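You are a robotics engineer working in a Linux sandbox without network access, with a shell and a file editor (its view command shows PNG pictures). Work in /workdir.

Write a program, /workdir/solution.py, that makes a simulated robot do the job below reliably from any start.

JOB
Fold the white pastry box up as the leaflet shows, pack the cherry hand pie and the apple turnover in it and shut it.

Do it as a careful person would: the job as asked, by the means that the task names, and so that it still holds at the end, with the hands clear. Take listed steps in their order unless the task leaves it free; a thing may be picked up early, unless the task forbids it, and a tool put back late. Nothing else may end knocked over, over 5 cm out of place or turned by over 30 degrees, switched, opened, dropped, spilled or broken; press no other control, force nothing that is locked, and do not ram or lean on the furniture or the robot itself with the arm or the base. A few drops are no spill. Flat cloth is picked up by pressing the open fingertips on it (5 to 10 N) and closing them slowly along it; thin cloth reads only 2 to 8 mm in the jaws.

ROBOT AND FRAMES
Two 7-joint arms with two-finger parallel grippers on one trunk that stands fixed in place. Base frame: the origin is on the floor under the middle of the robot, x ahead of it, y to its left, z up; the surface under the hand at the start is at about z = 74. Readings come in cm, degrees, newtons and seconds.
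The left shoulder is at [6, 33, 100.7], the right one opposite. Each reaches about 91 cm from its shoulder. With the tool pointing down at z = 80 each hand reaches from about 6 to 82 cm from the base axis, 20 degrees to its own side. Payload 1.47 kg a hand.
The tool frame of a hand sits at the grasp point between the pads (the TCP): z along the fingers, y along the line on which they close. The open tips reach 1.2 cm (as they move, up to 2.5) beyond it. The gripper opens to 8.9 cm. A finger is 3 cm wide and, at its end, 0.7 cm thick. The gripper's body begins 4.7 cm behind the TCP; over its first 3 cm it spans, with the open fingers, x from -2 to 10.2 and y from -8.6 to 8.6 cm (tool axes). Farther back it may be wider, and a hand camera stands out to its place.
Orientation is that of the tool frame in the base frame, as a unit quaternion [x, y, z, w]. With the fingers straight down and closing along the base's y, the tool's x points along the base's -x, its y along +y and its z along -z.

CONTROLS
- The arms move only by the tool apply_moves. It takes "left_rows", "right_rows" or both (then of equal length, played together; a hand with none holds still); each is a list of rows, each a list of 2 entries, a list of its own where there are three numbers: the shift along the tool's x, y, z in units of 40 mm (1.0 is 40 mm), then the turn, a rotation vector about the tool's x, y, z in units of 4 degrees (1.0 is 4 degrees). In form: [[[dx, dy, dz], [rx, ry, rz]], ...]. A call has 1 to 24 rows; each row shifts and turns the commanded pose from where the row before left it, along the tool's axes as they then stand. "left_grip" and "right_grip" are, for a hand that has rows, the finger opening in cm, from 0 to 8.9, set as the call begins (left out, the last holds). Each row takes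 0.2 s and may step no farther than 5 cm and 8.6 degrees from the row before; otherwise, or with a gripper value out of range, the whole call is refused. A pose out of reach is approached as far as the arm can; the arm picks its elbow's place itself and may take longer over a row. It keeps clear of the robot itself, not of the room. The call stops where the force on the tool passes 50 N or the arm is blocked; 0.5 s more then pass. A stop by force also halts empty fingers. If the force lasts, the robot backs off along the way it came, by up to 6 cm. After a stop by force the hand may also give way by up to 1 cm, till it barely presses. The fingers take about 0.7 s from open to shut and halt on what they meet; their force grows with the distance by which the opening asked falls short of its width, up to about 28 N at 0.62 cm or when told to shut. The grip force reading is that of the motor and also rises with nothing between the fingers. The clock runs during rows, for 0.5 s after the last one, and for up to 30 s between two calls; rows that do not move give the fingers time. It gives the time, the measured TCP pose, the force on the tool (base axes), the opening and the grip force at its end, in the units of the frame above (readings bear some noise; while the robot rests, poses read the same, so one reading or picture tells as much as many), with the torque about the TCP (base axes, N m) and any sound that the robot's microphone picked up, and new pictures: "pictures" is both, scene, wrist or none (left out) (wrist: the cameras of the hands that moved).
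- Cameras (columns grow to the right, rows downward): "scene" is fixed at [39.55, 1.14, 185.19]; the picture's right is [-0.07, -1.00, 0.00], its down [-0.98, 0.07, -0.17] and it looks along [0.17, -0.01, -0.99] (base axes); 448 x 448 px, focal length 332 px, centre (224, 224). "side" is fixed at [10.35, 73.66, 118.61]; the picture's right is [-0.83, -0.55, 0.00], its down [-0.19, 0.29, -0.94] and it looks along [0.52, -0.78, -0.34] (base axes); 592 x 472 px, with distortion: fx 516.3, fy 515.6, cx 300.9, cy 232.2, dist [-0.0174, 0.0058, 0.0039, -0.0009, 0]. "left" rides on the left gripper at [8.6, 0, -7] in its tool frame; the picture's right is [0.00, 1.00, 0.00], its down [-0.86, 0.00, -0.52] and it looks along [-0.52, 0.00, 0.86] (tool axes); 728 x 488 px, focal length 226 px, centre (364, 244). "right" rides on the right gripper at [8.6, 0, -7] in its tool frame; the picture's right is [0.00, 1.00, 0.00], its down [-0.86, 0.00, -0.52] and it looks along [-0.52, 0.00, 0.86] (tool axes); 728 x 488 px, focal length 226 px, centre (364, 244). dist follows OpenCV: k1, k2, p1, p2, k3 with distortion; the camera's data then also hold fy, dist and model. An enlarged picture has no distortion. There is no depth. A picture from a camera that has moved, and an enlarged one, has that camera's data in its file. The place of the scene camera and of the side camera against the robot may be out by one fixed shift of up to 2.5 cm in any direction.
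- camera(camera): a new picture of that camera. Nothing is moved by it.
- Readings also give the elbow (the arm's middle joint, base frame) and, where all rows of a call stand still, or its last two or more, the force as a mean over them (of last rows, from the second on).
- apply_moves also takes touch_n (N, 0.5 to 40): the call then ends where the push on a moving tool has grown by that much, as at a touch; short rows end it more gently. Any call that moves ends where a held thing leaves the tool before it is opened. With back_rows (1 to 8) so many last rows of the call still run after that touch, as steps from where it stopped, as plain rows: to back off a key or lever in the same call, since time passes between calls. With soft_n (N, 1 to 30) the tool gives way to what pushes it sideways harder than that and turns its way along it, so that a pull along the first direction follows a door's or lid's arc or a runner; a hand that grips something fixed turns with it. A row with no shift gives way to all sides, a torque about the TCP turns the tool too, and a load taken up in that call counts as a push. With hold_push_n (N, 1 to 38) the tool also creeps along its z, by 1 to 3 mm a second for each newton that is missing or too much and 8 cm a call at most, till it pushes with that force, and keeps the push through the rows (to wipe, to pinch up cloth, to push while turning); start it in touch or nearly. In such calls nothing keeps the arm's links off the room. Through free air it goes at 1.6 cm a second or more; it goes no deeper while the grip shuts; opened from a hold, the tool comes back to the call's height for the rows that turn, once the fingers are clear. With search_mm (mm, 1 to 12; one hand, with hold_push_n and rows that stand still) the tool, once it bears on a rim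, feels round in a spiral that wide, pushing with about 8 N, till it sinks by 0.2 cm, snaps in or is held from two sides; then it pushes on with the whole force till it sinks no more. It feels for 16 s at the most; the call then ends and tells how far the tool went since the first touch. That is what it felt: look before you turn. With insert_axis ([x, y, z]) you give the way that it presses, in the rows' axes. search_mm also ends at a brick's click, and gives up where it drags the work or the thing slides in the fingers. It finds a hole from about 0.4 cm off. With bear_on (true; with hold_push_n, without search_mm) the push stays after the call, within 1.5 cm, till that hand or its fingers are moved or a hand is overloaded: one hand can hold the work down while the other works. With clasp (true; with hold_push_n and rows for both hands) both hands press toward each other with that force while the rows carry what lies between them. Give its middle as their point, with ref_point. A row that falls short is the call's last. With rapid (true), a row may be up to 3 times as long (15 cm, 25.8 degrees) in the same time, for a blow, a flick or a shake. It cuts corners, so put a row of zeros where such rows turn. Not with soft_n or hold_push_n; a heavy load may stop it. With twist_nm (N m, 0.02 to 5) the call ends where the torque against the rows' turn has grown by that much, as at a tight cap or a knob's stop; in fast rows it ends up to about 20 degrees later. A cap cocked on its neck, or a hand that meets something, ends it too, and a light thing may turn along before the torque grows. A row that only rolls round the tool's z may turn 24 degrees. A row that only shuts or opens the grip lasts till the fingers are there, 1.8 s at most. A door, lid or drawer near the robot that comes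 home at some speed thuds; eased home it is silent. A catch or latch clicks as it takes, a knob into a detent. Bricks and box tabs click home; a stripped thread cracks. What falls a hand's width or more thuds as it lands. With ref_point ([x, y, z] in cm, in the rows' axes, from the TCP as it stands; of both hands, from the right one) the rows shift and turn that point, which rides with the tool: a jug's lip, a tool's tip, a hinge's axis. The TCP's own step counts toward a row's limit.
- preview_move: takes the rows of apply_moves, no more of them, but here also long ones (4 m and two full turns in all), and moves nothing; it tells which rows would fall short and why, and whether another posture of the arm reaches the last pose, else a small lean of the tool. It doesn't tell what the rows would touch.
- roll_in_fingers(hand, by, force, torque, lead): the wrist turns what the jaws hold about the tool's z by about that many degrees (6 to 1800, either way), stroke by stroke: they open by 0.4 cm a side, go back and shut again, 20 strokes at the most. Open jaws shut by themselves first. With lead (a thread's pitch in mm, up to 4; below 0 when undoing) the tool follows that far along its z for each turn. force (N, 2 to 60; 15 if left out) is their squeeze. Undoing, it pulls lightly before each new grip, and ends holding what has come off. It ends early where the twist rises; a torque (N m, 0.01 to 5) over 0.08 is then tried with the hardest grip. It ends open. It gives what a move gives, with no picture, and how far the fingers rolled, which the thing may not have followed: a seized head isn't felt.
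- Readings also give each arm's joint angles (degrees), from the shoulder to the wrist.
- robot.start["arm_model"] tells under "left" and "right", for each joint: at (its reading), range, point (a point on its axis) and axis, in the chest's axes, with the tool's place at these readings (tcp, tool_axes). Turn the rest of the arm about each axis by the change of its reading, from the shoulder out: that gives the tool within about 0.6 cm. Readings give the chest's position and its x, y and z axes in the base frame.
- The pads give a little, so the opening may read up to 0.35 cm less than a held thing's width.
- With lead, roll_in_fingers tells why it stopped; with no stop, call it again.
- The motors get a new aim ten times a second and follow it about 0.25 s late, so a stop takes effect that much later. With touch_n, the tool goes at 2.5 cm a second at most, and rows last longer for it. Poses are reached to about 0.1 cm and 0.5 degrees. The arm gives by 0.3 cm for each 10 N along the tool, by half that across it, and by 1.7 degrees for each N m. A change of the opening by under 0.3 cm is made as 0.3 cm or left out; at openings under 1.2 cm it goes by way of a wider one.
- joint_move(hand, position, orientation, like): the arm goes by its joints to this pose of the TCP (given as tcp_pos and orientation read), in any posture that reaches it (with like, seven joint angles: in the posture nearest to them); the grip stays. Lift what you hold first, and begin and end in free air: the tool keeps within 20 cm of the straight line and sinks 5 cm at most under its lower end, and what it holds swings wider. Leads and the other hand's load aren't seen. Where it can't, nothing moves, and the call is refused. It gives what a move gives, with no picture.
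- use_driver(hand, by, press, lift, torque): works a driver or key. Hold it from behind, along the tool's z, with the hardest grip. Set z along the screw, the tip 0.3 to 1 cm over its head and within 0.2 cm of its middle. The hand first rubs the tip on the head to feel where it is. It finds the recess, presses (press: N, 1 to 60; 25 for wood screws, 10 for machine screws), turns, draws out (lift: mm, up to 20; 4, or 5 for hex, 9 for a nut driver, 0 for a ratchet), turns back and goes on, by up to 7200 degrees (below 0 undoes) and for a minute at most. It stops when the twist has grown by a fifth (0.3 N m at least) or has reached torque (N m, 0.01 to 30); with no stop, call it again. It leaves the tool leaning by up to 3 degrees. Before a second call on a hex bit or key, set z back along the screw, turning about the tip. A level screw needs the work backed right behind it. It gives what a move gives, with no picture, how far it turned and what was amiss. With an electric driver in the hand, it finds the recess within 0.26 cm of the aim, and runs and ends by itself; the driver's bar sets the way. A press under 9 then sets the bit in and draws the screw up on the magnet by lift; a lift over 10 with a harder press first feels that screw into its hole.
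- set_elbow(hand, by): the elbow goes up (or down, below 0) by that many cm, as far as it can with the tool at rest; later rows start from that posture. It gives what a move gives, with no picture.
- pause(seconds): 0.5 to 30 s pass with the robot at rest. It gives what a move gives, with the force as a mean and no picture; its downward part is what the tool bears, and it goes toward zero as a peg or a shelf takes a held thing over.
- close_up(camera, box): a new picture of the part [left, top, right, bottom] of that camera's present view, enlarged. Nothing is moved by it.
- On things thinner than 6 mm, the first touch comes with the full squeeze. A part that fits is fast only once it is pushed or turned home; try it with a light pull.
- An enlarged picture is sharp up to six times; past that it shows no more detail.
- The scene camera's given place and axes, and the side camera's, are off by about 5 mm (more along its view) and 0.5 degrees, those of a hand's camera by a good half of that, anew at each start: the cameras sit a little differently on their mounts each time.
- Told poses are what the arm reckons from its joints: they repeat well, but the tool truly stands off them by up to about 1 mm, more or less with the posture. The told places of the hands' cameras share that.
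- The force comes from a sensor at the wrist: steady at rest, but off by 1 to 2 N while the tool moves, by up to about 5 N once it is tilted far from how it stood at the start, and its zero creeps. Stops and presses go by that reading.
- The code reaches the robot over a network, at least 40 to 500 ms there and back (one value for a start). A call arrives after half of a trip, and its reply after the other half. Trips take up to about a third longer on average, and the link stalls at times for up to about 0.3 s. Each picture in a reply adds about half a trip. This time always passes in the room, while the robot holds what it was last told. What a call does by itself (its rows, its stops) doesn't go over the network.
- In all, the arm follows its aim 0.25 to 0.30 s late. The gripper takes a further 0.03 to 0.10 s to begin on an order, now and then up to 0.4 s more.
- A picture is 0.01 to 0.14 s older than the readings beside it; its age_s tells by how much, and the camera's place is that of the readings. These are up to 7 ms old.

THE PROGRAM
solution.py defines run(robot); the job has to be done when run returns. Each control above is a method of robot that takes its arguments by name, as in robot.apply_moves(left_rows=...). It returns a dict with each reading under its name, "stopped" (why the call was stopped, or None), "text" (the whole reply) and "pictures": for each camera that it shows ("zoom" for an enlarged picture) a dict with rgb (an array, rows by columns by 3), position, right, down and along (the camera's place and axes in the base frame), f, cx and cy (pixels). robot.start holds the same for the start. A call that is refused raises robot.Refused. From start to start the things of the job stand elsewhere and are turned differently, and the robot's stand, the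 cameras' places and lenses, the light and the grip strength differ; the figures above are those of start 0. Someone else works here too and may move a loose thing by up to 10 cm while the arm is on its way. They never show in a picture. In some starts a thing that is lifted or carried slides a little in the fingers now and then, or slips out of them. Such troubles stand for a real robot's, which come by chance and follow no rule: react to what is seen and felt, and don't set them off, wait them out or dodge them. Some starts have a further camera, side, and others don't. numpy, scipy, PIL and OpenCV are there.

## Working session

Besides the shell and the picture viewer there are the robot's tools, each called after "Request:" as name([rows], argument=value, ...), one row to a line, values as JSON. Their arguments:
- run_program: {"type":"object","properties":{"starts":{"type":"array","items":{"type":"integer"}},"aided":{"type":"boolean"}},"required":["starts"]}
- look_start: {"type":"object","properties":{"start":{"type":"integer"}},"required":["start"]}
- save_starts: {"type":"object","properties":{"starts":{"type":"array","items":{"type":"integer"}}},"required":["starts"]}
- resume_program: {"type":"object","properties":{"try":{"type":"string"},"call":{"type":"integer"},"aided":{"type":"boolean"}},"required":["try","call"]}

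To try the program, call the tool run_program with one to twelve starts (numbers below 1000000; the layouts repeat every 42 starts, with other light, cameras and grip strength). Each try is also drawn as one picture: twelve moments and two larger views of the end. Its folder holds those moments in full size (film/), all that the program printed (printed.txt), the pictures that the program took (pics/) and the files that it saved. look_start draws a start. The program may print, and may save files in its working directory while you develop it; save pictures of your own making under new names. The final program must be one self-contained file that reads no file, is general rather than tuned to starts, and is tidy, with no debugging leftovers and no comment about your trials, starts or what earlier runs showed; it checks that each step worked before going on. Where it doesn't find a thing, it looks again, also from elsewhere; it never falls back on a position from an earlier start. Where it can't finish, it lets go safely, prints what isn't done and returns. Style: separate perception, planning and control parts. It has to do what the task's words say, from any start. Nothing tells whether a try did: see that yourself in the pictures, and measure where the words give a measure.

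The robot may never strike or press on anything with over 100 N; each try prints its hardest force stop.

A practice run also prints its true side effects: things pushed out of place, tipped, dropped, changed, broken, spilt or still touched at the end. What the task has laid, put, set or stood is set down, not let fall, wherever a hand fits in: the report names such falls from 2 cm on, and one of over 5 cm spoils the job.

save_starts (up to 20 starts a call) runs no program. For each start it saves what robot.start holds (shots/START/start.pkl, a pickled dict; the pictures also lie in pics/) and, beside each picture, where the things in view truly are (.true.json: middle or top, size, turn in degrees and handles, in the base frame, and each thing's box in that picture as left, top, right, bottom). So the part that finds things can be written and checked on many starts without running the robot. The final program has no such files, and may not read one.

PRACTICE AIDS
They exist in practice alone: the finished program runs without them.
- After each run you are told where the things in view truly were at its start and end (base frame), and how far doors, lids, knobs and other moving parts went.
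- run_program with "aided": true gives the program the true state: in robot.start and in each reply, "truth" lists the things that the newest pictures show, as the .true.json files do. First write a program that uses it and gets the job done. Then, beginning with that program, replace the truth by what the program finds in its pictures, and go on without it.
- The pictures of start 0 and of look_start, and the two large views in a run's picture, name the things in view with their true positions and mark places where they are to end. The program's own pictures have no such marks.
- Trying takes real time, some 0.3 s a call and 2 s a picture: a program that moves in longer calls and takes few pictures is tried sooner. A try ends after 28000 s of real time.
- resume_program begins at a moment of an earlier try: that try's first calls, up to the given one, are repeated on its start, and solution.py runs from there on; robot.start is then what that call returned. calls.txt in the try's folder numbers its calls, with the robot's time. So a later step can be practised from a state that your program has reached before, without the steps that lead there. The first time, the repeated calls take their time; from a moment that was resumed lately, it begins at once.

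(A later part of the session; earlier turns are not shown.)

Request:
resume_program(try="041_start10", call=165, aided=true)

```text
start 10: the program ran to its end; ended at 574 s after 113 calls; force stops 0; side effects: none; picture: runs/042_start10/film.png
truly, at the start (base frame, cm): white pastry box middle [50.2, 2.2, 74.1], turned 34.0 degrees; cherry hand pie middle [60.7, 31.5, 75.0], turned 36.0 degrees; white pastry box inside top [50.2, 2.3, 74.2], turned 34.0 degrees; apple turnover middle [77.6, -24.8, 75.0], turned -15.0 degrees; white pastry box lid middle [37.5, 21.3, 74.1], turned to -0.0 degrees (shut 90.0, open 0.0); white pastry box right lid wing middle [46.3, 27.7, 74.1], turned to 0.0 degrees (shut 90.0, open 0.0); white pastry box back wall middle [43.8, 11.9, 74.1], turned to -0.0 degrees (shut 90.0, open 0.0); white pastry box lid flap middle [31.5, 30.4, 74.1], turned to 0.0 degrees (shut 90.0, open 0.0); white pastry box right back ear middle [53.6, 18.4, 74.1], turned to 0.0 degrees (shut 90.0, open 0.0); white pastry box left lid wing middle [28.2, 15.6, 74.1], turned to 0.0 degrees (shut 90.0, open 0.0); white pastry box left back ear middle [34.0, 5.3, 74.1], turned to 0.0 degrees (shut 90.0, open 0.0); white pastry box right side middle [60.1, 8.7, 74.1], turned to -0.0 degrees (shut 90.0, open 0.0); white pastry box left side middle [40.4, -4.4, 74.1], turned to 0.0 degrees (shut 90.0, open 0.0)
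truly, at the end (base frame, cm): white pastry box middle [44.2, -4.7, 74.1], turned 3.0 degrees; cherry hand pie middle [60.4, 38.0, 75.0], turned 90.0 degrees; white pastry box inside top [44.1, -4.6, 74.2], turned 3.0 degrees; apple turnover middle [77.6, -24.8, 75.0], turned -15.0 degrees; white pastry box inner wall middle [44.6, -14.9, 79.5], turned to 70.2 degrees (shut 90.0, open 0.0); white pastry box wall top middle [44.8, -17.3, 78.3], turned to 42.3 degrees (shut 90.0, open 0.0); white pastry box left front ear middle [38.4, -13.8, 76.8], turned to 87.4 degrees (shut 90.0, open 0.0); white pastry box front wall middle [44.7, -15.5, 76.1], turned to 46.6 degrees (shut 90.0, open 0.0); white pastry box right front ear middle [50.7, -13.2, 76.8], turned to 87.7 degrees (shut 90.0, open 0.0); white pastry box left back ear middle [37.4, 4.4, 76.8], turned to 76.3 degrees (shut 90.0, open 0.0); white pastry box lid middle [43.1, 18.3, 74.1], turned to -1.0 degrees (shut 90.0, open 0.0); white pastry box right back ear middle [50.0, 4.9, 76.8], turned to 77.9 degrees (shut 90.0, open 0.0); white pastry box back wall middle [43.6, 7.0, 74.1], turned to 0.8 degrees (shut 90.0, open 0.0); white pastry box left side middle [35.0, -5.1, 76.8], turned to 89.7 degrees (shut 90.0, open 0.0); white pastry box left lid wing middle [32.1, 18.1, 74.1], turned to 0.1 degrees (shut 90.0, open 0.0); white pastry box right side middle [53.2, -4.2, 76.8], turned to 90.0 degrees (shut 90.0, open 0.0)
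truly, parts that move: white pastry box lid turns from 90 (shut) to 0 (open) degrees: -0 at the start, -2.3 to 6.5 on the way, -1 at the end; white pastry box right lid wing turns from 90 (shut) to 0 (open) degrees: 0 at the start, 0 to 1.4 on the way, 1.2 at the end; white pastry box back wall turns from 90 (shut) to 0 (open) degrees: -0 at the start, -0 to 17.8 on the way, 0.8 at the end; white pastry box lid flap turns from 90 (shut) to 0 (open) degrees: 0 at the start, 0 to 0.3 on the way, 0.3 at the end; white pastry box right back ear turns from 90 (shut) to 0 (open) degrees: 0 at the start, -77.7 to 144.5 on the way, 77.9 at the end; white pastry box left lid wing turns from 90 (shut) to 0 (open) degrees: 0 at the start, 0 to 0.1 on the way, 0.1 at the end; white pastry box left back ear turns from 90 (shut) to 0 (open) degrees: 0 at the start, -72.5 to 142.5 on the way, 76.3 at the end; white pastry box right side turns from 90 (shut) to 0 (open) degrees: -0 at the start, -0 to 163.1 on the way, 90 at the end
@169   !! 169 right hand out of reach, : row 14 (row 14: the arm would meet the other arm; short by 0.6 cm and 6.0 degrees)
@170   !! 170 right hand out of reach, : row 1 (row 1: the arm would meet the other arm; short by 0.7 cm and 6.0 degrees)
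@170 Trying again, as the right hand did not get where it was sent.
@241 Trying again, as the inner wall catches on the ears.
@267 Trying again, as the inner wall catches on the ears.
```

View /workdir/runs/041_start9/film.png

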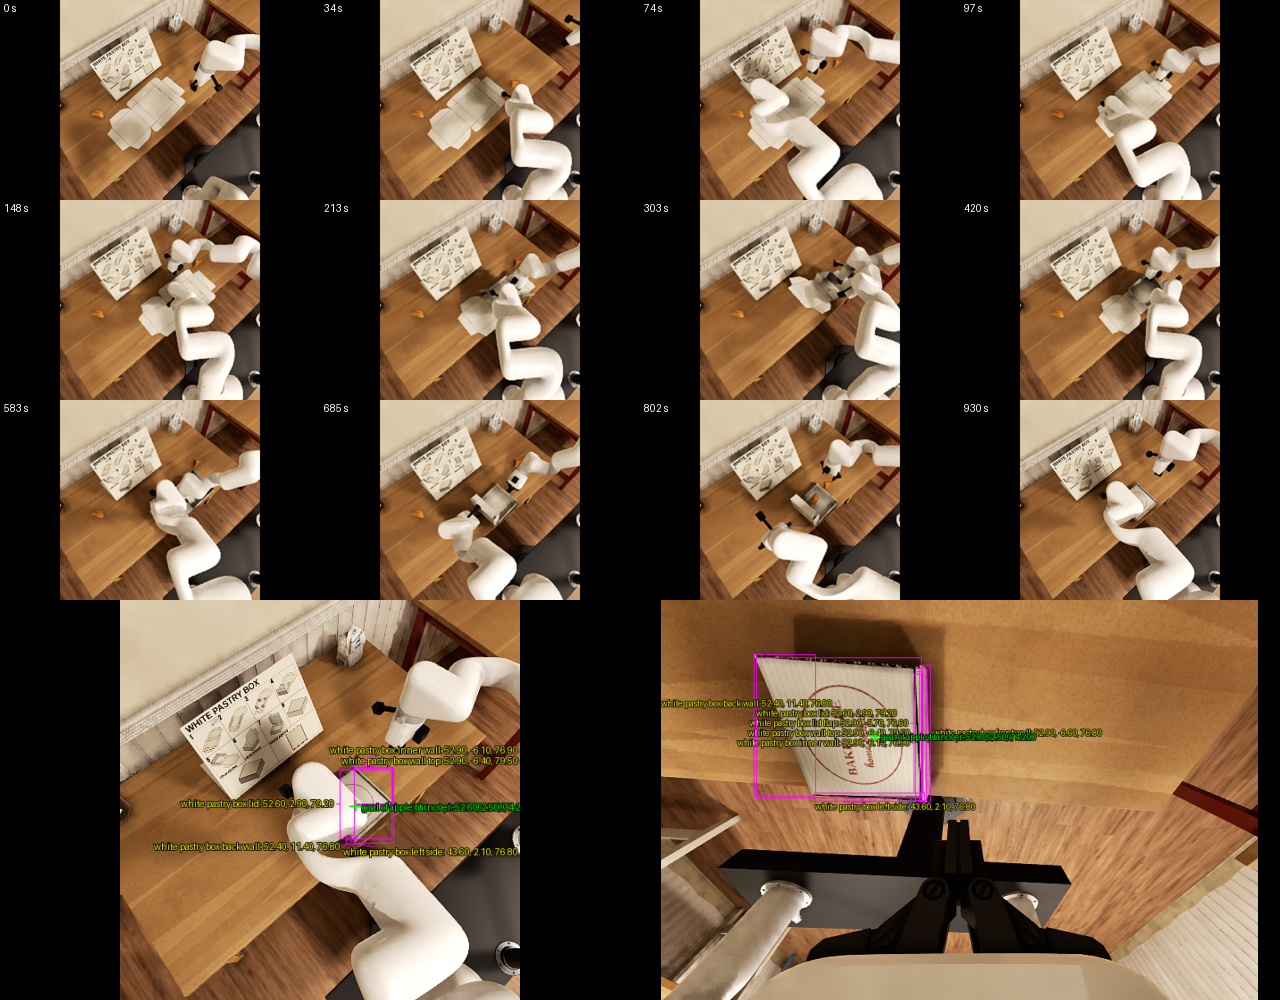

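```bash
cd /workdir; ls; wc -l src/*.py dev/*.py; cat src/a_head.py
```

```text
__pycache__
dev
old
pics
runs
shots
solution.py
src
start0
   168 src/a_head.py
   162 src/b_control.py
   294 src/d_plan.py
   617 src/e_job.py
     2 dev/_res.py
     1 dev/aided.py
    87 dev/dbg.py
    85 dev/dry.py
    28 dev/e1.py
    26 dev/e10.py
    14 dev/e11.py
     9 dev/e12.py
    14 dev/e13.py
     9 dev/e14.py
    32 dev/e15.py
    25 dev/e16.py
    19 dev/e17.py
    17 dev/e18.py
    26 dev/e19.py
    25 dev/e2.py
    33 dev/e20.py
    19 dev/e21.py
    11 dev/e22.py
    37 dev/e23.py
    19 dev/e24.py
    35 dev/e25.py
    18 dev/e26.py
    31 dev/e27.py
    31 dev/e3.py
    18 dev/e4.py
    18 dev/e5.py
    22 dev/e6.py
    17 dev/e7.py
    35 dev/e8.py
    35 dev/e9.py
    12 dev/h23.py
    31 dev/kin.py
    71 dev/lib0.py
    50 dev/lib1.py
    25 dev/mos.py
     5 dev/offline.py
    23 dev/p1.py
    13 dev/res.py
    15 dev/top.py
    17 dev/util.py
    20 dev/z.py
  2321 total
"""Fold the pastry box as the leaflet shows, pack both pastries and shut it.

The file has five parts: geometry, control of the arms, perception, planning
of the finger paths, and the job itself.  Lengths are in cm, angles in degrees.
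"""
import re
from collections import namedtuple

import cv2
import numpy as np
from scipy import ndimage
from scipy.spatial.transform import Rotation


class Trouble(Exception):
    """A step cannot be done or did not work."""


# ======================================================================
# Geometry
# ======================================================================

UP = np.array([0.0, 0.0, 1.0])
AHEAD = np.array([1.0, 0.0, 0.0])
TABLE_HEIGHT = 74.0

# The shut fingers form a blade; its end lies this far beyond the TCP.
TIP = 2.45
BLADE_HALF_WIDTH = 1.5
FINGER_THICKNESS = 0.65

# The blank, in its own frame: u across it, v from the front wall to the lid.
CARD = 0.16
HALF_U, HALF_V = 9.1, 8.97
SIDE_HEIGHT, WALL_HEIGHT = 5.45, 5.4
EAR_V, EAR_LENGTH = 8.71, 5.85
RIM, INNER_HEIGHT = 0.48, 5.3
LID_LENGTH, LID_HALF_U = 17.2, 8.75
WING_HEIGHT, FLAP_HEIGHT = 4.7, 4.6
LID_V = HALF_V + WALL_HEIGHT
FLAP_V = LID_V + LID_LENGTH

NEAR, FAR = -1, 1
FRONT, BACK = -1, 1
SIDE = {NEAR: "near side", FAR: "far side"}
WING = {NEAR: "near wing", FAR: "far wing"}
EAR = {(NEAR, FRONT): "near front ear", (FAR, FRONT): "far front ear",
       (NEAR, BACK): "near back ear", (FAR, BACK): "far back ear"}
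CREASES = [*SIDE.values(), *EAR.values(), "front wall", "rim", "inner wall",
           "back wall", "lid", "flap", *WING.values()]

PIE, TURNOVER = "cherry hand pie", "apple turnover"
ARC = np.radians(np.linspace(0.0, 180.0, 13))
OUTLINES = {PIE: np.stack([4.65 * np.cos(ARC), 4.9 * np.sin(ARC) - 2.45], axis=1),
            TURNOVER: np.array([(4.75, -2.0), (0.4, 2.55), (-0.4, 2.55), (-4.75, -2.0), (-4.4, -2.55), (4.4, -2.55)])}


def unit(vector):
    vector = np.asarray(vector, float)
    return vector / np.linalg.norm(vector)


def level(vector):
    return np.array([vector[0], vector[1], 0.0])


def sind(angle):
    return np.sin(np.radians(angle))


def cosd(angle):
    return np.cos(np.radians(angle))


def wrap(angle):
    return (angle + 180.0) % 360.0 - 180.0


def bearing(vector):
    return np.degrees(np.arctan2(vector[1], vector[0]))


def compass(angle):
    return np.array([cosd(angle), sind(angle), 0.0])


def turn(axis, angle):
    return Rotation.from_rotvec(unit(axis) * np.radians(angle)).as_matrix()


def rotvec(first, second):
    """The turn from one orientation to another, in the axes of the first."""
    return np.degrees(Rotation.from_matrix(first.T @ second).as_rotvec())


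def aim(fingers, camera):
    """Tool axes with the fingers along one direction and the camera on the side of another."""
    z = unit(fingers)
    x = unit(np.asarray(camera, float) - z * np.dot(camera, z))
    return np.stack([x, np.cross(z, x), z], axis=1)


def leaning(away, tilt):
    """The way the fingers point when the hand leans off to one side."""
    return -UP * cosd(tilt) - unit(away) * sind(tilt)


def pose_at(point, axes, spot=(0.0, 0.0, TIP)):
    """The tool pose that puts a spot of the tool (tool axes) on a point."""
    return np.asarray(point, float) - axes @ np.asarray(spot, float), axes


def shifted(pose, shift):
    return pose[0] + np.asarray(shift, float), pose[1]


def swung(pose, point, axis, angle):
    """A pose after a turn about a line."""
    rotation = turn(axis, angle)
    return point + rotation @ (pose[0] - point), rotation @ pose[1]


class Box:
    """Where the box lies and how far each crease is folded.

    Its u axis points away from the robot, v to the lid and w up from the table.
    """

    def __init__(self, origin, heading, angles=None):
        self.origin = np.array(origin, float)
        self.heading = wrap(heading)
        self.angles = dict(angles or dict.fromkeys(CREASES, 0.0))
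        self.sense = 1 if self.heading > 0 else -1
        self.v = compass(heading)
        self.u = self.sense * np.cross(self.v, UP)
        self.axes = np.stack([self.u, self.v, UP], axis=1)

    def at(self, u, v, w=0.0):
        return self.origin + self.along(u, v, w)

    def along(self, u, v, w=0.0):
        return self.axes @ np.array([u, v, w], float)

    def rising(self, angle):
        """The direction of a panel that has turned up from v by an angle."""
        return self.along(0.0, cosd(angle), sind(angle))

    def local(self, points):
        return (np.asarray(points, float) - self.origin) @ self.axes

    def towards(self, goal, share=1.0):
        """This box, moved a share of the way to where another lies."""
        return Box(self.origin + share * (goal.origin - self.origin),
                   self.heading + share * wrap(goal.heading - self.heading), self.angles)

    def offset(self, other):
        """How far and by what angle another box lies from this one."""
        return np.linalg.norm(level(other.origin - self.origin)), abs(wrap(other.heading - self.heading))


class Pastry(namedtuple("Pastry", "name centre direction")):
    """A pastry on the table; its straight side runs along `direction`, with the rest of it to the left."""

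    @property
    def outline(self):
        return self.centre + OUTLINES[self.name] @ np.array([self.direction, np.cross(UP, self.direction)])
```

```bash
cd /workdir; cat src/b_control.py; cat src/d_plan.py
```

```text
# ======================================================================
# Control
# ======================================================================

STILL = [[0.0, 0.0, 0.0], [0.0, 0.0, 0.0]]
MAX_ROWS = 24
FAST, STEADY, SLOW = 4.5, 1.3, 0.6
SIDEWAYS_GIVE = 0.06


class Arm:
    """One arm: its readings, and moves given as tool poses in the base frame."""

    def __init__(self, body, name, side):
        self.body, self.name, self.side = body, name, side
        self.shoulder = np.array([6.0, 33.0 * side, 100.7])

    def reading(self, key):
        return self.body.readings[f"{self.name}_{key}"]

    @property
    def pose(self):
        return (np.array(self.reading("tcp_pos"), float),
                Rotation.from_quat(self.reading("orientation")).as_matrix())

    @property
    def tip(self):
        position, axes = self.pose
        return position + TIP * axes[:, 2]

    @property
    def force(self):
        return np.array(self.reading("ft_force"), float)

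    @property
    def gap(self):
        return self.reading("finger_gap")

    @property
    def squeeze(self):
        return self.reading("grasp_force")

    def reach(self, point):
        """The level distance of a point from the shoulder."""
        return np.linalg.norm(level(point - self.shoulder))

    def twist(self, position, axes):
        """How far the camera is turned from the way in which the arm reaches out."""
        upright = Rotation.align_vectors([-UP], [axes[:, 2]])[0].as_matrix()
        return wrap(bearing(upright @ axes[:, 0]) - bearing(position - 20.0 * axes[:, 2] - self.shoulder))

    def glide(self, start, goal):
        """A straight way between two poses on which the wrist turns clear of its stop."""
        wrist = self.side * self.reading("joint angles")[6]
        twists = [wrist + wrap(self.twist(*start) - wrist), self.twist(*goal)]
        count = 1 + int(max(np.linalg.norm(goal[0] - start[0]) / 13.0, abs(twists[1] - twists[0]) / 24.0))
        path = []
        for share in np.arange(1, count) / count:
            position = (1 - share) * start[0] + share * goal[0]
            axes = aim((1 - share) * start[1][:, 2] + share * goal[1][:, 2], AHEAD)
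            miss = (1 - share) * twists[0] + share * twists[1] - self.twist(position, axes)
            path.append((position, axes @ turn(UP, -miss)))
        return path + [goal]

    def route(self, goal, height):
        """A way to a pose by way of a safe height."""
        rise, fall = (shifted(pose, max(0.0, height - pose[0][2]) * UP) for pose in (self.pose, goal))
        return [rise, *self.glide(rise, fall), goal]

    def move(self, path, step=FAST, grip=None, **options):
        """Follow a pose or a list of poses.  Returns whether a touch ended the move."""
        path = [path] if isinstance(path, tuple) else path
        return self.body.move({self: path}, step, {self: grip}, **options)

    def shift(self, shift, step=FAST, **options):
        return self.move(shifted(self.pose, shift), step, **options)

    def travel(self, goal, height, grip=None):
        """Go to a pose through free air; the last bit is slow and straight down."""
        self.move(self.route(shifted(goal, 1.5 * UP), height), grip=grip)
        self.move(goal, SLOW)

    def stay(self, rows=1, grip=None, **options):
        """Stand still for some rows, to work the fingers or to press."""
        if grip is not None:
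            options[f"{self.name}_grip"] = grip
        self.body.call("apply_moves", **{f"{self.name}_rows": [STILL] * rows}, **options)

    def bear(self, force):
        """Press on what lies just under the fingers and stay pressing, with the sideways push eased off."""
        self.stay(4, hold_push_n=force)
        self.shift(SIDEWAYS_GIVE * level(self.force), settle=2, hold_push_n=force, bear_on=True)


class Body:
    """The robot: its two arms, its cameras and its newest readings."""

    def __init__(self, robot):
        self.robot = robot
        self.readings = dict(robot.start)
        self.clicks = 0
        self.left, self.right = Arm(self, "left", 1), Arm(self, "right", -1)
        self.arms = (self.left, self.right)

    def call(self, control, **arguments):
        try:
            reply = getattr(self.robot, control)(**arguments)
        except self.robot.Refused as refusal:
            raise Trouble(f"the robot refused a call: {refusal}") from refusal
        self.readings.update(reply)
        self.clicks += sum(line.count("click") for line in reply["text"].splitlines() if line.startswith("heard"))
        return reply

    def picture(self, camera):
        return self.call("camera", camera=camera)["pictures"][camera]

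    @staticmethod
    def stops_along(paths, step):
        """Poses one row apart that lead each arm through its path, all arms in step."""
        stops, now = [], {arm: arm.pose for arm in paths}
        for index in range(max(len(path) for path in paths.values())):
            goals = {arm: path[min(index, len(path) - 1)] for arm, path in paths.items()}
            legs = {arm: (goals[arm][0] - now[arm][0], rotvec(now[arm][1], goals[arm][1])) for arm in paths}
            parts = int(np.ceil(max(max(np.linalg.norm(shift) / step, np.linalg.norm(spin) / 8.4)
                                    for shift, spin in legs.values()) - 0.01))
            for share in np.arange(1, parts + 1) / max(parts, 1):
                stops.append({arm: (now[arm][0] + share * shift,
                                    now[arm][1] @ Rotation.from_rotvec(np.radians(share * spin)).as_matrix())
                              for arm, (shift, spin) in legs.items()})
            if parts:
                now = goals
        return stops

    @staticmethod
    def row(start, goal):
        return [(start[1].T @ (goal[0] - start[0]) / 4.0).tolist(), (rotvec(start[1], goal[1]) / 4.0).tolist()]

    def move(self, paths, step=FAST, grips=None, settle=0, loaded=False, **options):
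        """Move one arm or both.  Returns whether a touch ended the move.

        Card that springs out of the fingers stops a call; the move then goes on, unless the hand is `loaded`.
        """
        stops = [{arm: arm.pose for arm in paths}, *self.stops_along(paths, step)]
        stops += stops[-1:] * max(settle, 2 - len(stops))
        options.update({f"{arm.name}_grip": gap for arm, gap in (grips or {}).items() if gap is not None})
        for first in range(0, len(stops) - 1, MAX_ROWS):
            part = stops[first:first + MAX_ROWS + 1]
            rows = {f"{arm.name}_rows": [self.row(a[arm], b[arm]) for a, b in zip(part, part[1:])] for arm in paths}
            stopped = self.call("apply_moves", **rows, **options)["stopped"]
            if stopped and "as much as was asked" in stopped:
                return True
            if stopped and "left the tool" in stopped and not loaded:
                row = re.search(r"row (\d+)", stopped)
                rest = stops[first + (int(row.group(1)) if row else len(part) - 1):]
                return self.move({arm: [stop[arm] for stop in rest] for arm in paths}, step, settle=settle, **options)
            if stopped:
                raise Trouble(f"a move was stopped: {stopped}")
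        for arm, path in paths.items():
            if "hold_push_n" not in options and np.linalg.norm(arm.pose[0] - path[-1][0]) > 2.0:
                raise Trouble(f"the {arm.name} hand did not get where it was sent")
        return False

# ======================================================================
# Planning
# ======================================================================

Stations = namedtuple("Stations", "tray lid packing")

UPRIGHT_REACH = 68.5
SLOT_U, SLOT_V = 3.6, -0.8


def plan_stations(edge, table, sense):
    """Where the box lies while the tray is folded, while the lid is lifted, and from then on.

    At the first two the near panels hang over the table's edge, so that a finger
    gets under them.  The nearer the edge is, the farther the lid has to lie from
    the shoulder of the hand that lifts it.
    """
    def station(x, y, heading=90.0):
        return Box((x, sense * y, table), sense * heading)

    return Stations(tray=station(edge + 10.8, np.interp(edge, [27.0, 42.0], [-1.0, -8.0])),
                    lid=station(edge + 9.8, np.interp(edge, [27.0, 32.0, 37.0, 42.0], [-37.0, -33.0, -25.0, -12.0])),
                    packing=station(edge + np.interp(edge, [34.0, 42.0], [12.5, 10.5]),
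                                    np.interp(edge, [27.0, 42.0], [-10.0, 3.0]),
                                    np.interp(edge, [36.0, 42.0], [90.0, 95.0])))


def blank_areas(box):
    """Rectangles (box, u range, v range) that cover the flat blank."""
    return [(box, (-14.6, 14.6), (-14.6, 14.6)), (box, (-13.5, 13.5), (14.6, 31.5)), (box, (-8.7, 8.7), (-20.2, 36.2))]


def work_areas(blank, stations):
    """Rectangles on the table over which the card or the fingers pass."""
    areas = [area for share in np.linspace(0.2, 1.0, 5) for area in blank_areas(blank.towards(stations.tray, share))]
    areas += [(stations.tray, (-15.0, 19.0), (-14.0, 14.0)), (stations.tray, (-3.0, 3.0), (-26.0, 0.0))]
    return areas + lid_areas(stations.tray, stations)


def lid_areas(box, stations):
    """Rectangles over which the card or the fingers pass once the tray is folded."""
    places = [box.towards(stations.lid, 0.5), stations.lid, stations.lid.towards(stations.packing, 0.5), stations.packing]
    areas = [area for place in places
             for area in ((place, (-9.5, 9.5), (-11.0, 36.2)), (place, (-13.5, 13.5), (15.0, 31.5)))]
    return areas + [(stations.packing, (0.0, 16.0), (25.0, 36.0)), (stations.packing, (-3.0, 3.0), (-26.0, 43.0))]


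def clearance(points, areas):
    """How far some points stay from the nearest of some rectangles."""
    gaps = []
    for box, across, along in areas:
        u, v, _ = box.local(points).T
        gaps.append(np.hypot(u - np.clip(u, *across), v - np.clip(v, *along)).min())
    return min(gaps)


def parking_spot(arm, pastry, areas, edge):
    """The nearest spot in reach that is clear of the work and of the things at the back of the table."""
    room = np.array([(x, y, 0.0) for x in (-2.6, 2.6) for y in (-4.8, 0.0, 4.8)])
    spots = [np.array([edge + depth, arm.side * y, pastry.centre[2]])
             for depth in np.arange(8.0, 33.1, 1.0) for y in np.arange(20.0, 50.1, 2.0)]
    best = max((spot for spot in spots if arm.reach(spot) < UPRIGHT_REACH - 0.5),
               key=lambda spot: (min(clearance(spot + room, areas), 3.0), -np.linalg.norm(spot - pastry.centre)))
    return Pastry(pastry.name, best, np.cross(UP, AHEAD))


def drag_spots(blank, goal, front, rear, edge):
    """For each hand a spot on the blank that it can press on all the way to the goal."""
    def usable(arm, spot):
        return all(point[0] > edge + 3.0 and arm.reach(point) < UPRIGHT_REACH
                   for point in (blank.at(*spot), goal.at(*spot)))

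    choices = {front: [(u, v) for v in (-17.0, -12.0, -7.0) for u in (0.0, -6.0, 6.0)],
               rear: [(u, v) for v in (27.0, 22.0, 17.0) for u in (0.0, 6.0, -6.0)]}
    spots = {arm: next((spot for spot in options if usable(arm, spot)), None) for arm, options in choices.items()}
    if None in spots.values():
        raise Trouble("the blank lies out of reach")
    return spots


def sweep(first, last, step):
    return np.linspace(first, last, int(np.ceil(abs(last - first) / step)) + 1)


def survey_pose(arm, y=27.0):
    """A pose from which a hand's camera sees its half of the table."""
    return np.array([45.0, arm.side * y, 112.0]), aim(leaning(-AHEAD, 24.0), AHEAD)


def look_pose(box, v, height):
    """A pose from which a hand's camera sees the whole width of the box."""
    return box.at(-1.6, v, height), aim(-UP, box.u)


def peer_pose(arm, point, distance=16.0):
    """A pose with the fingers pointing at a spot on the table."""
    outward = unit(level(point - arm.shoulder))
    fingers = leaning(-outward, np.interp(arm.reach(point), [62.0, 88.0], [0.0, 35.0]))
    return point - distance * fingers, aim(fingers, outward)


def fold_pose(hinge, inward, length, angle, tilt, camera, depth=1.5, floor=None):
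    """The tool pose that holds a panel at an angle with the blade's narrow side.

    The panel turns about a level crease through `hinge`, towards `inward`.  Its
    edge rests on the blade `depth` above the end till the panel lies along the
    blade; from there on the blade's corner bears on its face.  `camera` is +1
    if the camera leads and -1 if it trails.  The blade stays above `floor`.
    """
    panel = -inward * cosd(angle) + UP * sind(angle)
    outside = -inward * sind(angle) - UP * cosd(angle)
    fingers = leaning(-inward, tilt)
    corner = hinge + length * panel + CARD / 2 * outside
    if angle >= 90 - tilt:
        corner = corner - depth * panel
    elif floor is None:
        corner = corner + depth * fingers
    else:
        corner = corner + min(depth, (corner[2] - floor - 2 * BLADE_HALF_WIDTH * sind(tilt)) / cosd(tilt)) * fingers
    return pose_at(corner, aim(fingers, camera * inward), (camera * BLADE_HALF_WIDTH, 0.0, TIP))


def blank_lift_pose(box, angle):
    """The blade under the near edge of the blank, which turns about the far side's crease."""
    pose = fold_pose(box.at(HALF_U, 4.0, CARD / 2), box.u, 2 * HALF_U + SIDE_HEIGHT, angle, 20.0, 1, 1.8)
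    return shifted(pose, 0.15 * box.u)


def side_pose(box, side, angle):
    """The blade against a side wall."""
    hinge = box.at(side * HALF_U, -4.0 * side, CARD / 2)
    if side == FAR:
        return fold_pose(hinge, -box.u, SIDE_HEIGHT, angle, 0.0, -1, floor=box.origin[2] + 0.2)
    return shifted(fold_pose(hinge, box.u, SIDE_HEIGHT, angle, 20.0, 1), 0.15 * (angle < 62) * box.u)


def upright_pose(box, side, distance):
    """The blade at a distance from where a side wall stands when it is upright."""
    return pose_at(box.at(side * (HALF_U + CARD / 2 + BLADE_HALF_WIDTH + distance), -4.0, 3.0), aim(-UP, box.u))


def ear_pose(box, side, end, angle):
    """The blade against an ear, along the ear's crease."""
    outward, onward, slope = side * box.u, end * box.v, box.angles[SIDE[side]]
    crease = outward * cosd(slope) + UP * sind(slope)
    inward = -outward * sind(slope) + UP * cosd(slope)
    ear = onward * cosd(angle) + inward * sind(angle)
    outside = onward * sind(angle) - inward * cosd(angle)
    axes = aim(-crease, box.u)
    reach = BLADE_HALF_WIDTH * abs(outside @ axes[:, 0]) + 1.2 * abs(outside @ axes[:, 1])
    root = box.at(side * HALF_U, end * EAR_V, CARD / 2)
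    return pose_at(root + 3.0 * crease + 3.6 * ear + (reach + CARD / 2) * outside, axes)


def side_grip(box):
    """The jaws astride the near side, and the way up that side."""
    slope = box.angles[SIDE[NEAR]]
    upward = box.along(-cosd(slope), 0.0, sind(slope))
    return (box.at(-HALF_U, 3.0) + 4.2 * upward, aim(-upward * cosd(25.0) - box.v * sind(25.0), box.v)), upward


def front_wall_pose(box, angle):
    """The blade against the end of the front wall, while the inner wall is still in line with it."""
    return fold_pose(box.at(0.0, -HALF_V, CARD / 2), box.v, 11.0, angle, 20.0, -1, 1.8, box.origin[2] + 0.2)


def inner_wall_grip(box, front, bend, distance=5.6):
    """The jaws astride the inner wall, which is bent against the front wall."""
    point = box.at(0.0, -HALF_V, CARD / 2)
    for length, angle in ((WALL_HEIGHT, front), (RIM, front + bend / 2), (distance, front + bend)):
        point = point + length * box.rising(180.0 - angle)
    return point, aim(leaning(-box.v, 90.0 - front - bend), box.u)


def jaw_pose(box, finger, v, w, gap, tilt=0.0):
    """Open jaws across the front wall, with the inner (+1) or outer (-1) finger's end at a place."""
    axes = aim(leaning(-box.v, tilt), box.u)
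    return pose_at(box.at(5.0, v, w), axes, (0.0, finger * np.sign(axes[:, 1] @ box.v) * gap / 2, TIP))


def rim_press_pose(box):
    """The blade just over the rim of the front wall, clear of the hand that holds that wall."""
    return pose_at(box.at(-5.0, -8.7, 7.0), aim(leaning(box.along(-0.7, 0.7), 28.0), -box.v))


def tray_grip(box):
    """The jaws astride the locked front wall."""
    return box.at(0.0, -HALF_V + RIM / 2, 5.0), aim(-UP, box.u)


def lid_slope(box):
    """The slope of the line from the back wall's foot to the lid's end."""
    return box.angles["back wall"] + 0.76 * box.angles["lid"]


def lid_point(box, slope, u, v, above=0.0):
    """A point of the lid while it is in line with the back wall."""
    return box.at(u, HALF_V, CARD / 2) + (v - HALF_V) * box.rising(slope) + above * box.rising(slope + 90.0)


def lid_lift_pose(box, slope):
    """The blade under the front edge of the near wing, which hangs over the table's edge."""
    away, tilt = box.along(-0.34, 0.94), 38.0
    axes = aim(leaning(away, tilt), -away)
    share = np.clip((slope - (78.0 - tilt)) / 12.0, 0.0, 1.0)
    beyond = (1 - share) * axes[:, 2] + share * unit(0.3 * box.u - box.rising(slope))
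    return pose_at(lid_point(box, slope, -12.4, 29.7, -CARD / 2) + 2.0 * beyond, axes, (BLADE_HALF_WIDTH, 0.0, TIP))


def lid_press_pose(box, slope):
    """The blade on the inside of the lid."""
    axes = aim(leaning(-box.v, 20.0), box.u)
    spot = (0.0, -FINGER_THICKNESS * np.sign(axes[:, 1] @ box.v), TIP)
    return pose_at(lid_point(box, slope, 0.0, 19.0, 0.1), axes, spot)


def wing_pose(box, side, angle):
    """The blade against a wing of the lid, which lies flat on the table."""
    tilt = np.interp(angle, [60.0, 130.0], [22.0, 0.0]) if side == NEAR else 0.0
    floor = box.origin[2] + 0.15 if side == FAR else None
    hinge = box.at(side * LID_HALF_U, 27.0, CARD / 2)
    return fold_pose(hinge, -side * box.u, WING_HEIGHT, angle, tilt, -side, 1.6, floor)


def wing_grip(box, angle):
    """The jaws astride the end of the far wing, with the fingers along its crease."""
    slope = lid_slope(box)
    outward = box.u * cosd(angle) + box.rising(slope + 90.0) * sind(angle)
    return lid_point(box, slope, LID_HALF_U, 30.0) + 3.2 * outward, aim(-box.rising(slope), outward)


def flap_grip(box, angle):
    """The jaws astride the flap; the hand stays steep enough to be clear of the table."""
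    slope = lid_slope(box)
    return (lid_point(box, slope, 0.0, FLAP_V) + 4.0 * box.rising(slope + angle),
            aim(-box.rising(max(slope + angle, 28.0)), box.u))


def lid_end_pose(box, slope):
    """The blade under the end of the lid."""
    hinge = box.at(0.0, HALF_V, CARD / 2)
    return fold_pose(hinge, -box.v, FLAP_V - HALF_V, slope, 45.0, 1, 1.0, box.origin[2] + 0.3)


def lid_face_pose(box, back, lid, distance, tilt):
    """The blade's corner on the outside of the lid."""
    slope = back + lid
    point = (box.at(0.0, HALF_V, CARD / 2) + WALL_HEIGHT * box.rising(back) + distance * box.rising(slope)
             + CARD / 2 * box.rising(slope - 90.0))
    return pose_at(point, aim(leaning(box.v, tilt), -box.v), (BLADE_HALF_WIDTH, 0.0, TIP))


def tuck_pose(box, lid, flap):
    """The blade's corner on the outside of the flap, with the back wall upright."""
    point = (box.at(0.0, HALF_V, CARD / 2 + WALL_HEIGHT) + LID_LENGTH * box.rising(90.0 + lid)
             + 1.8 * box.rising(90.0 + lid + flap) + CARD / 2 * box.rising(lid + flap))
    return pose_at(point, aim(leaning(-box.v, 20.0), -box.v), (-BLADE_HALF_WIDTH, 0.0, TIP))


def backstop_pose(box, end):
    """The blade's corner against the outside of the front or back wall."""
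    height, tilt = (3.0, 40.0) if end == FRONT else (4.3, 25.0)
    camera = -box.v
    return pose_at(box.at(0.0, end * (HALF_V + 0.17), height), aim(leaning(end * box.v, tilt), camera),
                   (end * BLADE_HALF_WIDTH, 0.0, TIP))


def pastry_grip(arm, pastry, twist=0.0):
    """The jaws astride a pastry, with the wrist as near to a twist as its stop allows."""
    poses = [(pastry.centre + 2.6 * UP, aim(-UP, sign * pastry.direction)) for sign in (1, -1)]
    return min(poses, key=lambda pose: abs(arm.twist(*pose) - np.clip(twist, -55.0, 55.0)))


def rake_path(arm, pastry):
    """Two poses between which the parted fingers draw a far pastry into reach."""
    outward = unit(level(pastry.centre - arm.shoulder))
    behind = pastry.centre + (np.max((pastry.outline - pastry.centre) @ outward) + 1.4) * outward
    tilt = np.interp(arm.reach(behind), [75.0, 86.0, 90.0], [25.0, 48.0, 60.0])
    start = pose_at(behind + 0.7 * UP, aim(leaning(-outward, tilt), outward), (-BLADE_HALF_WIDTH, 0.0, TIP))
    return start, shifted(start, -(arm.reach(pastry.centre) - UPRIGHT_REACH + 5.0) * outward)


def way_into(box, start, slot):
    """Points over the table from a pastry to its slot, round the upright lid, and how many of them lie low."""
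    u, v, _ = box.local(start)
    if max(abs(u), abs(v)) < HALF_U + 7.0 and v < HALF_V:
        return [start, slot], 1
    if v > 8.0:
        low = [box.at(17.2, v)] if u < 17.2 and v > 21.0 else []
        return [start, *low, box.at(17.2, 8.0), box.at(14.8, 1.8), box.at(8.8, SLOT_V), slot], 2 + len(low)
    share = (HALF_U + 7.0) / max(abs(u), abs(v))
    return [start, box.at(share * u, min(share * v, 1.8)), slot], 2
```

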